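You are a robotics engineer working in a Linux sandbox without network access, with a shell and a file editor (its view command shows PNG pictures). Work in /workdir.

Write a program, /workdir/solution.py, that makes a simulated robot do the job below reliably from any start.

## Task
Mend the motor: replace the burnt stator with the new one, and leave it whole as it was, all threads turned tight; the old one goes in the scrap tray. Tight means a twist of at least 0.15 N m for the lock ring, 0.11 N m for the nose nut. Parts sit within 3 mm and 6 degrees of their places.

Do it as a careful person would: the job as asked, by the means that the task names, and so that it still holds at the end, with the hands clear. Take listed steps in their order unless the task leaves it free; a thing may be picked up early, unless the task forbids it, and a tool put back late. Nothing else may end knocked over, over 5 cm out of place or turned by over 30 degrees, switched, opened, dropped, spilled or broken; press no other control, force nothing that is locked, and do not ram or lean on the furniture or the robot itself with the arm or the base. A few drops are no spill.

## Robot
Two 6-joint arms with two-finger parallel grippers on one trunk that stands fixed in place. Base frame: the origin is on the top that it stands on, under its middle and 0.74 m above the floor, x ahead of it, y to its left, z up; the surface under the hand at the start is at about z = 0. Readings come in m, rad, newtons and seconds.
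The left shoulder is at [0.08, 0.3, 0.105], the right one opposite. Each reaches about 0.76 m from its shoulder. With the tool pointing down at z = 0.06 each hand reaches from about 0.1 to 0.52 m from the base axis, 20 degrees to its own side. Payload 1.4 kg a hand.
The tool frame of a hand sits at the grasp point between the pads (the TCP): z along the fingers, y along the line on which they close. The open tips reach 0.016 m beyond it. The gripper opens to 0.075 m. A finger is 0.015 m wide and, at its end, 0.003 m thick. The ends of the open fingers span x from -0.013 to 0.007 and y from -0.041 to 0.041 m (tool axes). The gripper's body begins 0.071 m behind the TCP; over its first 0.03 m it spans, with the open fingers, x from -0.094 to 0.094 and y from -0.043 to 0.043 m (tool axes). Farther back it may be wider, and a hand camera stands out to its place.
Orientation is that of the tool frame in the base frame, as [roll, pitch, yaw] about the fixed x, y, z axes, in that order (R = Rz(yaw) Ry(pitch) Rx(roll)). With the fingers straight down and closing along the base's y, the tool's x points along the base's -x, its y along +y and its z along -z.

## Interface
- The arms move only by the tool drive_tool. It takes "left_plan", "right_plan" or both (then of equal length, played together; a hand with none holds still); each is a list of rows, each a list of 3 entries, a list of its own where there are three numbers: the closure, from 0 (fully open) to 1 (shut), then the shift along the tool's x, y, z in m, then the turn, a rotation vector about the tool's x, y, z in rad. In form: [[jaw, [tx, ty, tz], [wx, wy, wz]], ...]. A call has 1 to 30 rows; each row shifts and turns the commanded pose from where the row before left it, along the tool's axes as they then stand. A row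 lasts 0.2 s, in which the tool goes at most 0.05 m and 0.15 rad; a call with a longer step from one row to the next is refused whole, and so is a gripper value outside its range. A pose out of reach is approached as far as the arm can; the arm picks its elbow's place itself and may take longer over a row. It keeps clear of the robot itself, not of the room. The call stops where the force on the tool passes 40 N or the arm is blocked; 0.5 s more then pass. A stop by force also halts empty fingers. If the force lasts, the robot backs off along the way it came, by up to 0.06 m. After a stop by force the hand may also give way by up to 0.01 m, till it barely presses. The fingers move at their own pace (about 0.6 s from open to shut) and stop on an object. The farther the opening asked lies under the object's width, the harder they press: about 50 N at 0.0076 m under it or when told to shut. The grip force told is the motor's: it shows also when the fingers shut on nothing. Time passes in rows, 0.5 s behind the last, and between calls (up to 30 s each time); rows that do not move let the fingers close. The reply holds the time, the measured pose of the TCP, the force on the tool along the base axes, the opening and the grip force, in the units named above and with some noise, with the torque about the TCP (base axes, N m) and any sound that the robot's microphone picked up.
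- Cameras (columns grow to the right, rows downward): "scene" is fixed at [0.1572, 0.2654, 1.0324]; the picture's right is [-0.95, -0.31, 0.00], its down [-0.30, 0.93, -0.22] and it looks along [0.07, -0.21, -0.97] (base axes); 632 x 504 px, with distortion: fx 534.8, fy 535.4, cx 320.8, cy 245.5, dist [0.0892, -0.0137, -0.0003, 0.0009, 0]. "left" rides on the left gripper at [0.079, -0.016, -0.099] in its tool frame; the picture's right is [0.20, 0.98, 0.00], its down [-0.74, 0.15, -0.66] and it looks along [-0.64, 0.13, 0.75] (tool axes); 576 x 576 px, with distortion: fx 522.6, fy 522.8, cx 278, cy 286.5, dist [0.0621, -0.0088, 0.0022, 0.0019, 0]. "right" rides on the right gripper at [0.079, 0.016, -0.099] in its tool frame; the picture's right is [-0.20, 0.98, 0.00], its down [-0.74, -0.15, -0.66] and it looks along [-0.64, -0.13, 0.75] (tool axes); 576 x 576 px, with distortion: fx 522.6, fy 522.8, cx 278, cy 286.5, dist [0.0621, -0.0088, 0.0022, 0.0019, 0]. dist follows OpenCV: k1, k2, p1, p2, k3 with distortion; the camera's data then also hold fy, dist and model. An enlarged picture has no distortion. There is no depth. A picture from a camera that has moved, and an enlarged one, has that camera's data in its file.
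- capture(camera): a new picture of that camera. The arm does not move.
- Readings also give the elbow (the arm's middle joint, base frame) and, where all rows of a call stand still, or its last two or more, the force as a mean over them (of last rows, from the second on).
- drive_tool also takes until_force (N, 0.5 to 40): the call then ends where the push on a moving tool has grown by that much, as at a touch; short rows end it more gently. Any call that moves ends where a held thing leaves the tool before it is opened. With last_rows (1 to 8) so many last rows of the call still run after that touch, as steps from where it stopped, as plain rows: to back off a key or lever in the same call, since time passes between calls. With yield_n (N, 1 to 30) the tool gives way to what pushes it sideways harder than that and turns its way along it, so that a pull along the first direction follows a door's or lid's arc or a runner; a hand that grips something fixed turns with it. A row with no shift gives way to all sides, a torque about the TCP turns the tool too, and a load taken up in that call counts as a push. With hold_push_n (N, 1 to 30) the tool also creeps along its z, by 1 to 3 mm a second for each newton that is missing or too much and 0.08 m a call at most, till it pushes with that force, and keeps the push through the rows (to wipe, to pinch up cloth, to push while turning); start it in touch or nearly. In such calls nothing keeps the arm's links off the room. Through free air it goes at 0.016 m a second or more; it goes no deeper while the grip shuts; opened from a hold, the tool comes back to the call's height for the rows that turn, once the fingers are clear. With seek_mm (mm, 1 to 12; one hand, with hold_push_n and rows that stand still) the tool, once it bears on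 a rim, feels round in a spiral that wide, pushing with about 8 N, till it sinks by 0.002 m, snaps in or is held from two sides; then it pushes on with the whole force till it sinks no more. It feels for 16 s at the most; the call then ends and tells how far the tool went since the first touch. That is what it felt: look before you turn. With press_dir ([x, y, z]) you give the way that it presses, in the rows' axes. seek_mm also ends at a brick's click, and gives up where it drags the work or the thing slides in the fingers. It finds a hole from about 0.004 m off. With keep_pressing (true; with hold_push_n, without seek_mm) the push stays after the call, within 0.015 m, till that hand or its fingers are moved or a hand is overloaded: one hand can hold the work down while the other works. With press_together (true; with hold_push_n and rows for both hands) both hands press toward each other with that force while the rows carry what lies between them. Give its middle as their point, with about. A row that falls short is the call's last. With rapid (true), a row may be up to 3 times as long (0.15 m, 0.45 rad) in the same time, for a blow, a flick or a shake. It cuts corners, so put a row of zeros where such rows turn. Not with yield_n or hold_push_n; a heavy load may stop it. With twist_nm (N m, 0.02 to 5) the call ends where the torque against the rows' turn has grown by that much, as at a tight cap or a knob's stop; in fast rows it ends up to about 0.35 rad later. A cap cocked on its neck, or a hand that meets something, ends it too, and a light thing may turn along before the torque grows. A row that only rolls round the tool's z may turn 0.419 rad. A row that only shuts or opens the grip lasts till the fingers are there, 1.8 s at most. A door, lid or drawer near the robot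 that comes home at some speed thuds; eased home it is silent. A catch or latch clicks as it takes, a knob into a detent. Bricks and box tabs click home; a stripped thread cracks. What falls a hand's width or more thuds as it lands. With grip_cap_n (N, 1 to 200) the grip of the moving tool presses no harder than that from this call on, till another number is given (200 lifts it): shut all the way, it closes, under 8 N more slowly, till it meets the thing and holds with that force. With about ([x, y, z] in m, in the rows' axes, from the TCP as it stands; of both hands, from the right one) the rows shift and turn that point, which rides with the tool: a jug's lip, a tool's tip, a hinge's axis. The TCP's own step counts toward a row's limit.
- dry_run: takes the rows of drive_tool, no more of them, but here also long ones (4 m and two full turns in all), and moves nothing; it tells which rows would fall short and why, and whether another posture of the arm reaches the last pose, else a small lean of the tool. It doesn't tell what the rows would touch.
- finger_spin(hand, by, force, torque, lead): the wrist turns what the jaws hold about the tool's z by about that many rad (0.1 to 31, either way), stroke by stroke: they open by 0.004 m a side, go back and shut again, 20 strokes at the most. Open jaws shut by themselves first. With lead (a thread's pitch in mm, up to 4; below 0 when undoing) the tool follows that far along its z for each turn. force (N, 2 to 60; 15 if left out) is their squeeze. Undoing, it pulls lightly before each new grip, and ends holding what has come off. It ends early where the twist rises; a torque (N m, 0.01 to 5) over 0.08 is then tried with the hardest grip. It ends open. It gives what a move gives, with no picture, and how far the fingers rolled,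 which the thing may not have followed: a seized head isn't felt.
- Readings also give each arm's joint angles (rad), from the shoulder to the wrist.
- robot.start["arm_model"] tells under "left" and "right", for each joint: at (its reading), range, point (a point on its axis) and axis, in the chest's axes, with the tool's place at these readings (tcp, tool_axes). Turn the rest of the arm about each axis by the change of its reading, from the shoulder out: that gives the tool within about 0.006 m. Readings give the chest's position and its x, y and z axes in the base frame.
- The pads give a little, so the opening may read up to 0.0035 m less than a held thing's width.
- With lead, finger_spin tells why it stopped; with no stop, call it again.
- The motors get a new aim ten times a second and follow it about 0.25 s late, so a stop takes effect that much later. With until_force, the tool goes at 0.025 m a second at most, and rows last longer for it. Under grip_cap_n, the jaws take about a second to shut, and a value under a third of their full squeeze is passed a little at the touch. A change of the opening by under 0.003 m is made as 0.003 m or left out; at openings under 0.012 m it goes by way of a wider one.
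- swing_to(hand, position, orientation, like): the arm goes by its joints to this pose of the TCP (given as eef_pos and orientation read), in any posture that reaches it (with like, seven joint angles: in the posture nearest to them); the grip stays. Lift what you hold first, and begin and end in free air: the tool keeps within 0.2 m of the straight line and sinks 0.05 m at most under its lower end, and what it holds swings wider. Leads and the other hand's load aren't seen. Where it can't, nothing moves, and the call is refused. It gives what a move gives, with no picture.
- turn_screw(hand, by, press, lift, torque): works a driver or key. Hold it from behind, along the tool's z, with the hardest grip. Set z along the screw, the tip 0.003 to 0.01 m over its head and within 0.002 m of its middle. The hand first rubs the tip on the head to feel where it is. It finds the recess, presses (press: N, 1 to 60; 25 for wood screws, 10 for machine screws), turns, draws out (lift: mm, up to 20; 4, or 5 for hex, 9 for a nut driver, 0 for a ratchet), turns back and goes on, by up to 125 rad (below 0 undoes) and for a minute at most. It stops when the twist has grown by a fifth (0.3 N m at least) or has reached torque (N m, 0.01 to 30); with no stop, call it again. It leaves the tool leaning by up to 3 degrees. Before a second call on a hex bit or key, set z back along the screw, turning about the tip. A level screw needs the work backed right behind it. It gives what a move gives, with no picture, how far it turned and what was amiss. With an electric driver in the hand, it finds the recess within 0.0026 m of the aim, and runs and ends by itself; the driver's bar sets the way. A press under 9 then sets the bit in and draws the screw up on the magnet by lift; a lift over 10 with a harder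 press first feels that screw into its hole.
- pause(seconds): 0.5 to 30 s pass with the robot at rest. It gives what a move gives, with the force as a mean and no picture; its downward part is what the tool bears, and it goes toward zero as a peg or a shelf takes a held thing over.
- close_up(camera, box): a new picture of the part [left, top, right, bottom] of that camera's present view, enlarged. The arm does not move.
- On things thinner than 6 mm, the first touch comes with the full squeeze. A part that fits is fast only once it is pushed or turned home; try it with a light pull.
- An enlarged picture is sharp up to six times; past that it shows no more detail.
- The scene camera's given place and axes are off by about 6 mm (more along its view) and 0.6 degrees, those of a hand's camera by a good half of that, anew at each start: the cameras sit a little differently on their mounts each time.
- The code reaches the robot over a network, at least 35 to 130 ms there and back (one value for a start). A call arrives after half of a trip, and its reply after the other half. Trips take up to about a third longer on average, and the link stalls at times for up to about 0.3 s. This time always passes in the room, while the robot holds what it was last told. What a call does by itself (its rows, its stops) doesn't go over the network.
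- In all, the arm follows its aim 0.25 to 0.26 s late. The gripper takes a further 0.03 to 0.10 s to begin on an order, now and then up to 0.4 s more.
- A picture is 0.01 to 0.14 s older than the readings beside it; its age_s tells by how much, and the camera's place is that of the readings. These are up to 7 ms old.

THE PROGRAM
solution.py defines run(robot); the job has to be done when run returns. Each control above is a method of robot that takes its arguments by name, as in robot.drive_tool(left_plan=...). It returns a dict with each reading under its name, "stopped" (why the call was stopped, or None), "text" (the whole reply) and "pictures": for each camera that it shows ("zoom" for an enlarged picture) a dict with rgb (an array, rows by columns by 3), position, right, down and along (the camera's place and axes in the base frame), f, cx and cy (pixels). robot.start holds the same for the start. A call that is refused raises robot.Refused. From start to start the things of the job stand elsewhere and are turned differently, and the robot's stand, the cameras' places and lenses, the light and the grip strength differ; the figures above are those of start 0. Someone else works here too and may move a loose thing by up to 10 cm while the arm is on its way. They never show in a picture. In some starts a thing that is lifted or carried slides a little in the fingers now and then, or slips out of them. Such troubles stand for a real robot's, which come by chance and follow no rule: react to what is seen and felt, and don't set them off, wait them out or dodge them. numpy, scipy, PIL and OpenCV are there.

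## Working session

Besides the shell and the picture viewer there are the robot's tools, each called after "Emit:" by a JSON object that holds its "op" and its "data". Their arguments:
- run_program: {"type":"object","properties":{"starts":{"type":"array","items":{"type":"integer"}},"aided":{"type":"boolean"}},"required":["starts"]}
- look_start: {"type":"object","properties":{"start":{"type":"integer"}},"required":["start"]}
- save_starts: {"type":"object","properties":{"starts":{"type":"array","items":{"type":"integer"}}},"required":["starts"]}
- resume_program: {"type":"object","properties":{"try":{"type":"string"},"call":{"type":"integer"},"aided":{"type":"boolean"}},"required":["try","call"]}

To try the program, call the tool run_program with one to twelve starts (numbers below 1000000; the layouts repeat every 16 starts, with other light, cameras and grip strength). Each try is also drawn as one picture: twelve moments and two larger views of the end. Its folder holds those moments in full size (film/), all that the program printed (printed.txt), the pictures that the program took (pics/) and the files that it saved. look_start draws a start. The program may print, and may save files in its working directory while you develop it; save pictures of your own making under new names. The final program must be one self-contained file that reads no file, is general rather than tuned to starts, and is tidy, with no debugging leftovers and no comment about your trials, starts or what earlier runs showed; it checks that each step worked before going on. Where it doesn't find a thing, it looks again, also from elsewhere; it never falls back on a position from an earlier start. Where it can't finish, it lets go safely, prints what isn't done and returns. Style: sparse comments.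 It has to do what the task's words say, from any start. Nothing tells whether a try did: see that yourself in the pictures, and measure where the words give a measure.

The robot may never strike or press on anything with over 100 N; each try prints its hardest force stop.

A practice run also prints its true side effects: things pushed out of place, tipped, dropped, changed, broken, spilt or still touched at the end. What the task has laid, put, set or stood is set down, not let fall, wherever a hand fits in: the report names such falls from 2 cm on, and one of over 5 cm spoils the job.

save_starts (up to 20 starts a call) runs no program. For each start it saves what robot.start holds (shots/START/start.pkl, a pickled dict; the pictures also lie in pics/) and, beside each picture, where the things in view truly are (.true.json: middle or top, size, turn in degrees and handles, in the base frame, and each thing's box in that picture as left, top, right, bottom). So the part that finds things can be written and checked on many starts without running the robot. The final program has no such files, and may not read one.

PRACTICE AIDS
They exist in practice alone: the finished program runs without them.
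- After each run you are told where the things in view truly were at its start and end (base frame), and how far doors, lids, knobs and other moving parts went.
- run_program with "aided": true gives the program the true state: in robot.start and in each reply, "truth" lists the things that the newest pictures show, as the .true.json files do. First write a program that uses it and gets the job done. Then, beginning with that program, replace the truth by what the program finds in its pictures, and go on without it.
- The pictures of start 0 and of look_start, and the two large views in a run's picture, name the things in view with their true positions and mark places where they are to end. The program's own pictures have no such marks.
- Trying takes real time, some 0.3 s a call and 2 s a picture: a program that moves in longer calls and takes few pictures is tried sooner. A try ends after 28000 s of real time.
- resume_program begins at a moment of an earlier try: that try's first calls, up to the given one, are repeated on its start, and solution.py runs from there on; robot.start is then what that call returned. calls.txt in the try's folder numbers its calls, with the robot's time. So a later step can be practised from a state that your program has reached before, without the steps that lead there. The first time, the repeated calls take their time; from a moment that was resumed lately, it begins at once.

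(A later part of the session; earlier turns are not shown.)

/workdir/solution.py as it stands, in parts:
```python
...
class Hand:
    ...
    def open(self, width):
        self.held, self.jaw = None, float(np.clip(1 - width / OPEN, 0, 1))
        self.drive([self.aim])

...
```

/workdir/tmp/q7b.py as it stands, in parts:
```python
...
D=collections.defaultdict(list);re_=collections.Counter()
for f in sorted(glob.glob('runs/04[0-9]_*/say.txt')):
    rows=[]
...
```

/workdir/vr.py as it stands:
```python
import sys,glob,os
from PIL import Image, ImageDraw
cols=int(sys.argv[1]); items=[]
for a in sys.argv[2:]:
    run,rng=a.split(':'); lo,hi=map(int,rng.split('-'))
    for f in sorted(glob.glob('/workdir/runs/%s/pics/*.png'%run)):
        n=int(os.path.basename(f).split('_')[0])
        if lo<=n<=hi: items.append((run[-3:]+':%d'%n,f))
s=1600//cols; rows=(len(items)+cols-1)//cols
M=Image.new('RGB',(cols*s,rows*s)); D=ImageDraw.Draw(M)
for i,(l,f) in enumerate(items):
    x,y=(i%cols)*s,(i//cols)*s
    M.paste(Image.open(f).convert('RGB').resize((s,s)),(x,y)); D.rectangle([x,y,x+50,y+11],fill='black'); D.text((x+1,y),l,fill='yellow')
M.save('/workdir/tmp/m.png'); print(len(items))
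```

View /workdir/tmp/m.png

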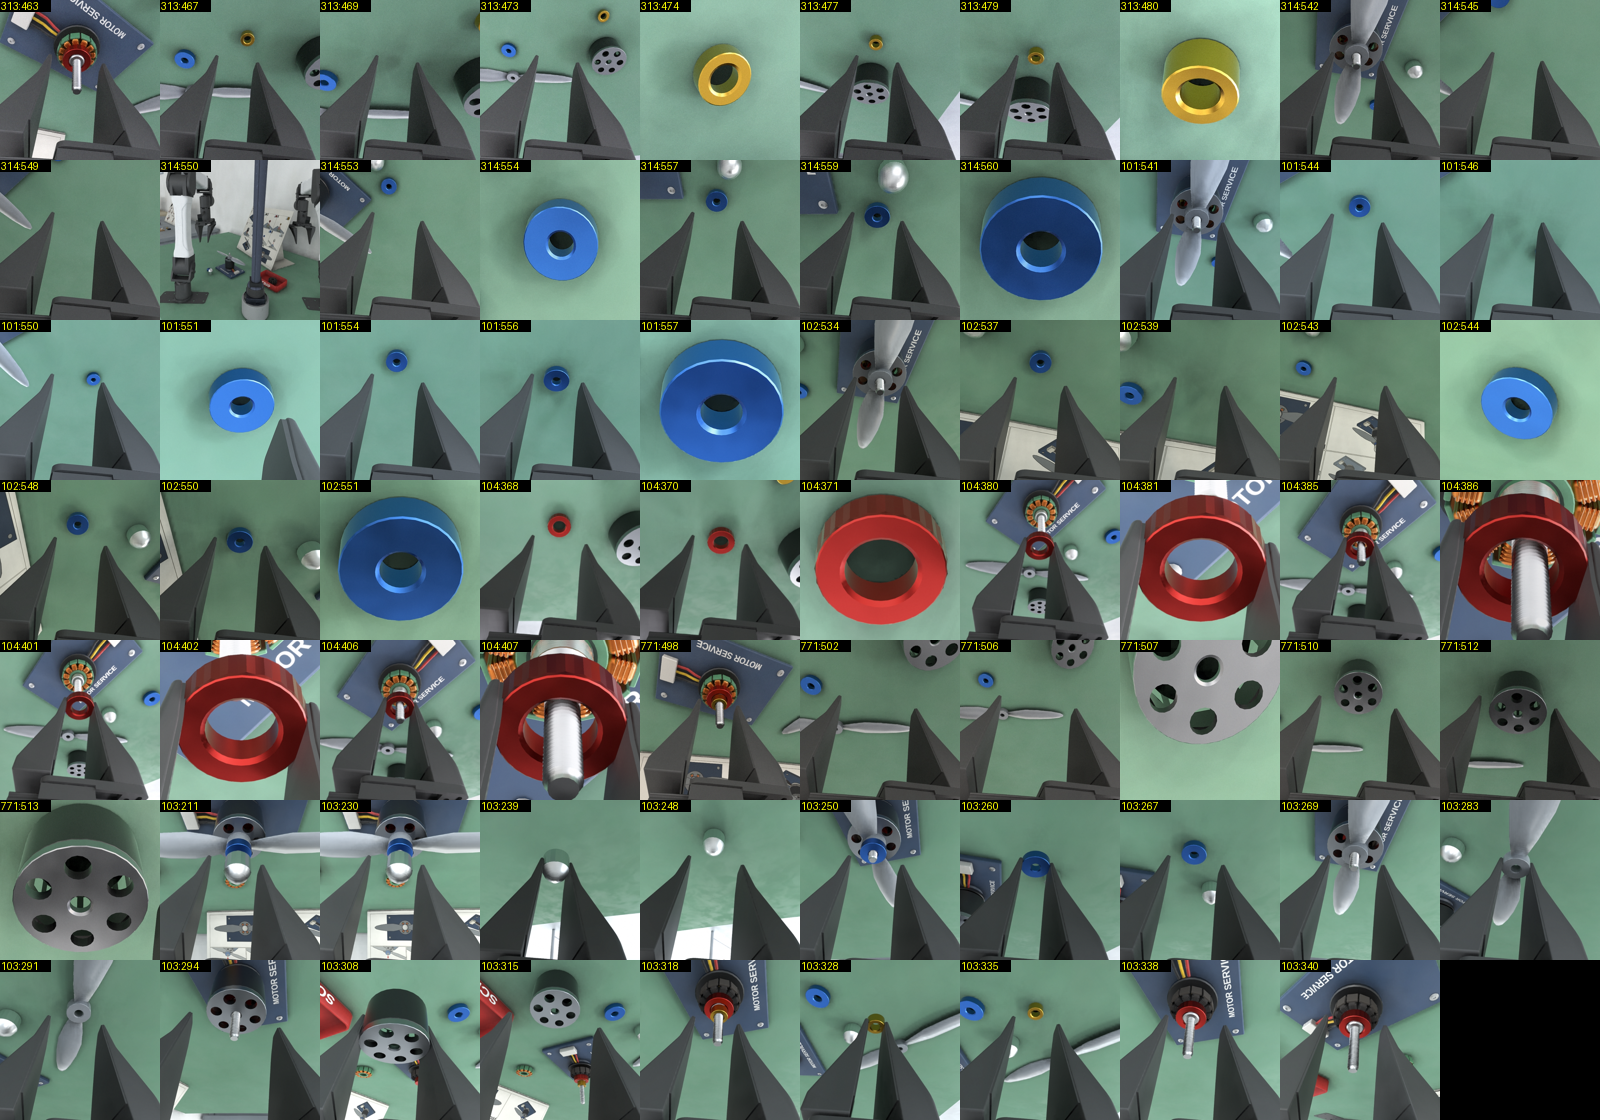

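```bash
cd /workdir && for r in 028 029 030 031 032 033 034 035 036 038 041 042; do for d in runs/${r}_*; do [ -f $d/say.txt ] && ! grep -q '@@' $d/say.txt && grep -H 'slipped out' $d/say.txt | sed 's/runs\///;s/\/say.txt//;s/  */ /g;s/\*\* Mishap in //;s/: the part slipped out of the fingers//' | cut -c1-170; done; done | head -70; python3 vr.py 8 043_start310:330-358 043_start304:200-340
```

```text
030_start81:#184 t257 take_off(bell) | tcp[ -0.2 -0.7 110.2] r0.00 l0.07 w18.5 tw0.05
030_start84:#333 t445 set_down(stator T[233.3 497. 17.1] tilt 179 yaw -131 0.0612) | tcp[-92.8 328.3 32.9] r-0.01 l-0.01 w0.0 tw0.02
030_start86:#204 t282 park(spacer) | tcp[ 10.7 133. 93.1] r-0.00 l0.00 w0.0 tw-0.03
030_start89:#449 t610 offer(bell) | tcp[ 50.7 158.4 133.5] r0.01 l-0.01 w20.5 tw-0.01
030_start92:#281 t389 take_off(stator) | tcp[-0.5 -0.5 91.3] r-0.01 l-0.01 w7.2 tw-0.04
042_start164:#263 t366 set_down(ring T[216.6 454.7 18.9] tilt 180 yaw -24 0.04794) | tcp[-105.6 285.6 30.1] r1.95 l0.01 w0.0 tw0.00
31
```

View /workdir/tmp/m.png

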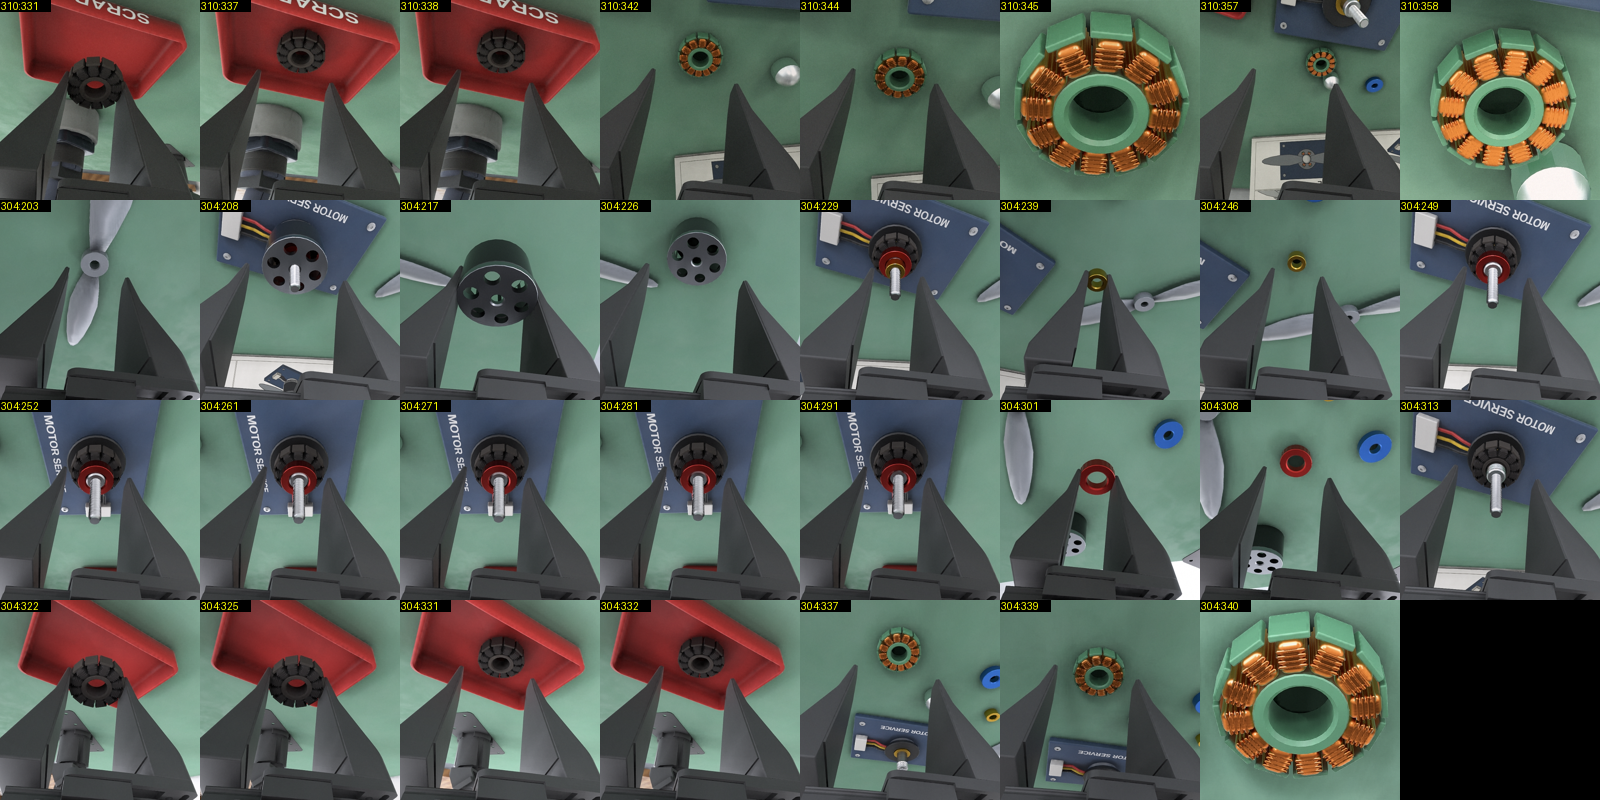

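```bash
cd /workdir && python3 - <<'P'
def show(run,k,before,after,what='close_up'):
    L=[l.split() for l in open(f'runs/{run}/calls.txt')]
    idx=[i for i,l in enumerate(L) if l[3]==what][k]
    print(run,' '.join('%s(%.1f)'%(L[i][3][:5],float(L[i][1])-float(L[i-1][1])) for i in range(idx-before,idx+after)))
show('043_start310',1,0,14); show('044_start4102',1,0,12)
import glob,os
def cap(run,n,after):
    fs=sorted(f for f in glob.glob(f'runs/{run}/pics/*.png') if 'zoom' not in f and not os.path.basename(f).startswith('000'))
    k=[i for i,f in enumerate(fs) if os.path.basename(f).startswith('%03d_'%n)][0]
    show(run,k,0,after,'capture')
cap('044_start312',238,22); cap('044_start312',311,16)
P
md5sum solution.py tmp/solution_043.py runs/044_start312/solution.py; grep -n '#' solution.py | grep -v '# --' | cut -c1-150; grep -n "print(\|open(.*['\"]\|import " solution.py
```

```text
043_start310 close(0.3) drive(1.3) drive(0.8) drive(0.8) drive(0.8) drive(1.4) drive(1.0) drive(2.9) drive(1.2) dry_r(0.1) drive(0.8) captu(0.1) close(0.3) dry_r(0.5)
044_start4102 close(0.3) drive(1.1) drive(0.8) drive(0.7) drive(0.8) drive(1.4) drive(1.0) drive(2.3) drive(0.8) captu(0.1) close(0.2) drive(1.4)
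044_start312 captu(0.2) drive(1.3) drive(0.8) drive(0.8) drive(0.9) drive(1.2) drive(1.1) drive(1.1) captu(0.1) drive(1.2) captu(0.2) drive(1.2) drive(0.9) drive(0.8) drive(0.9) drive(1.8) drive(1.8) dry_r(0.6) drive(3.0) captu(0.4) drive(1.1) drive(1.2)
044_start312 captu(0.1) drive(0.9) drive(0.9) drive(1.5) drive(1.0) drive(0.9) drive(0.9) drive(1.2) drive(6.5) drive(1.0) drive(1.7) dry_r(0.5) drive(3.3) drive(1.0) dry_r(0.2) drive(4.3)
5a446cd30190e962e874a322933806de  solution.py
5a446cd30190e962e874a322933806de  tmp/solution_043.py
5a446cd30190e962e874a322933806de  runs/044_start312/solution.py
494:        # Heights of its foot at home and where its bore meets the shaft, and of the fingertips over its foot.
743:            # The outline is much the same either way up, but only the open end fits the edges of an open end.
774:            # A part rests on an end or on its side more often than askew.
826:        # Joint offsets mostly turn the tool: in the middle of the workspace their shift is trimmed away.
1065:        # The first rows only lead away from where the hand is now.
1244:        # A part that lies on another one shows only in the whole view, where a stranger is sooner taken for it.
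1468:        # The robot's mast stands at the origin and leans back; the arm stays this side of it.
1575:                # By its ends, a part that has rolled against something can be brought out into the open.
1599:                # A part that has just been found again in its place may only show badly from here.
1762:            # Fingers that have settled too low take the part below as well; too high, they barely hold.
1867:        # The fingers mirror in the nut and blur its width, and so its distance: it is taken to slide only along them.
1875:        # The arm may still be settling, but the part goes with the camera.
1908:            # Its thread starts too near the tip to tell by height; the first turn shows whether it is on.
1941:                    # The ring looks the same from both ends, but its thread takes only one way up.
2:import copy
3:import itertools
4:import re
6:import cv2
7:import numpy as np
8:from scipy import ndimage
9:from scipy.optimize import least_squares
10:from scipy.spatial.transform import Rotation
1972:        print('Stopped: %s. Not done: %s.' % (trouble, left))
1976:        print('The hand is not drawn back: %s.' % trouble)
```

View /workdir/runs/044_start777772/film.png

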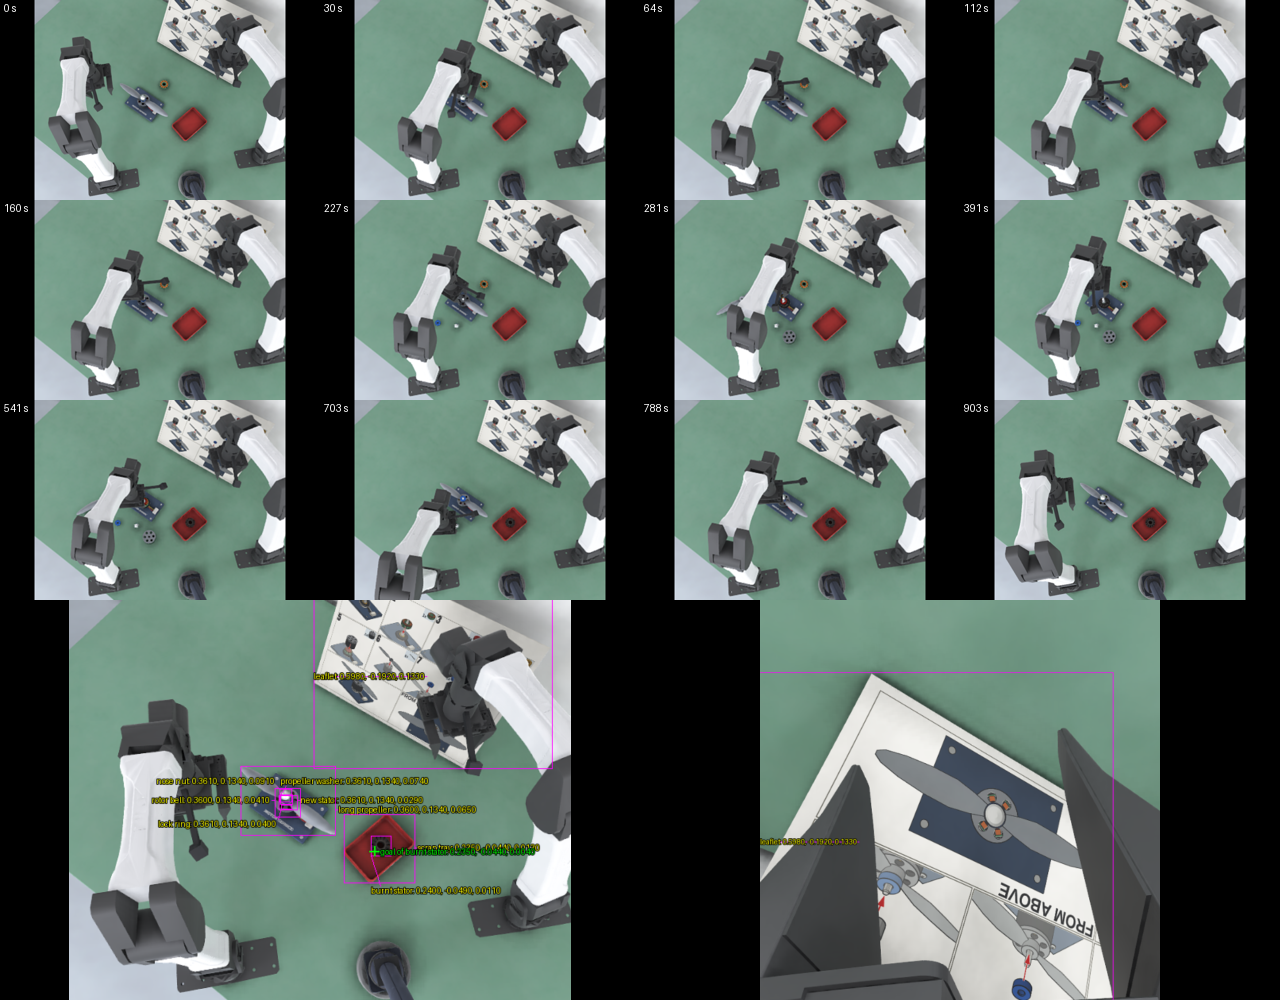

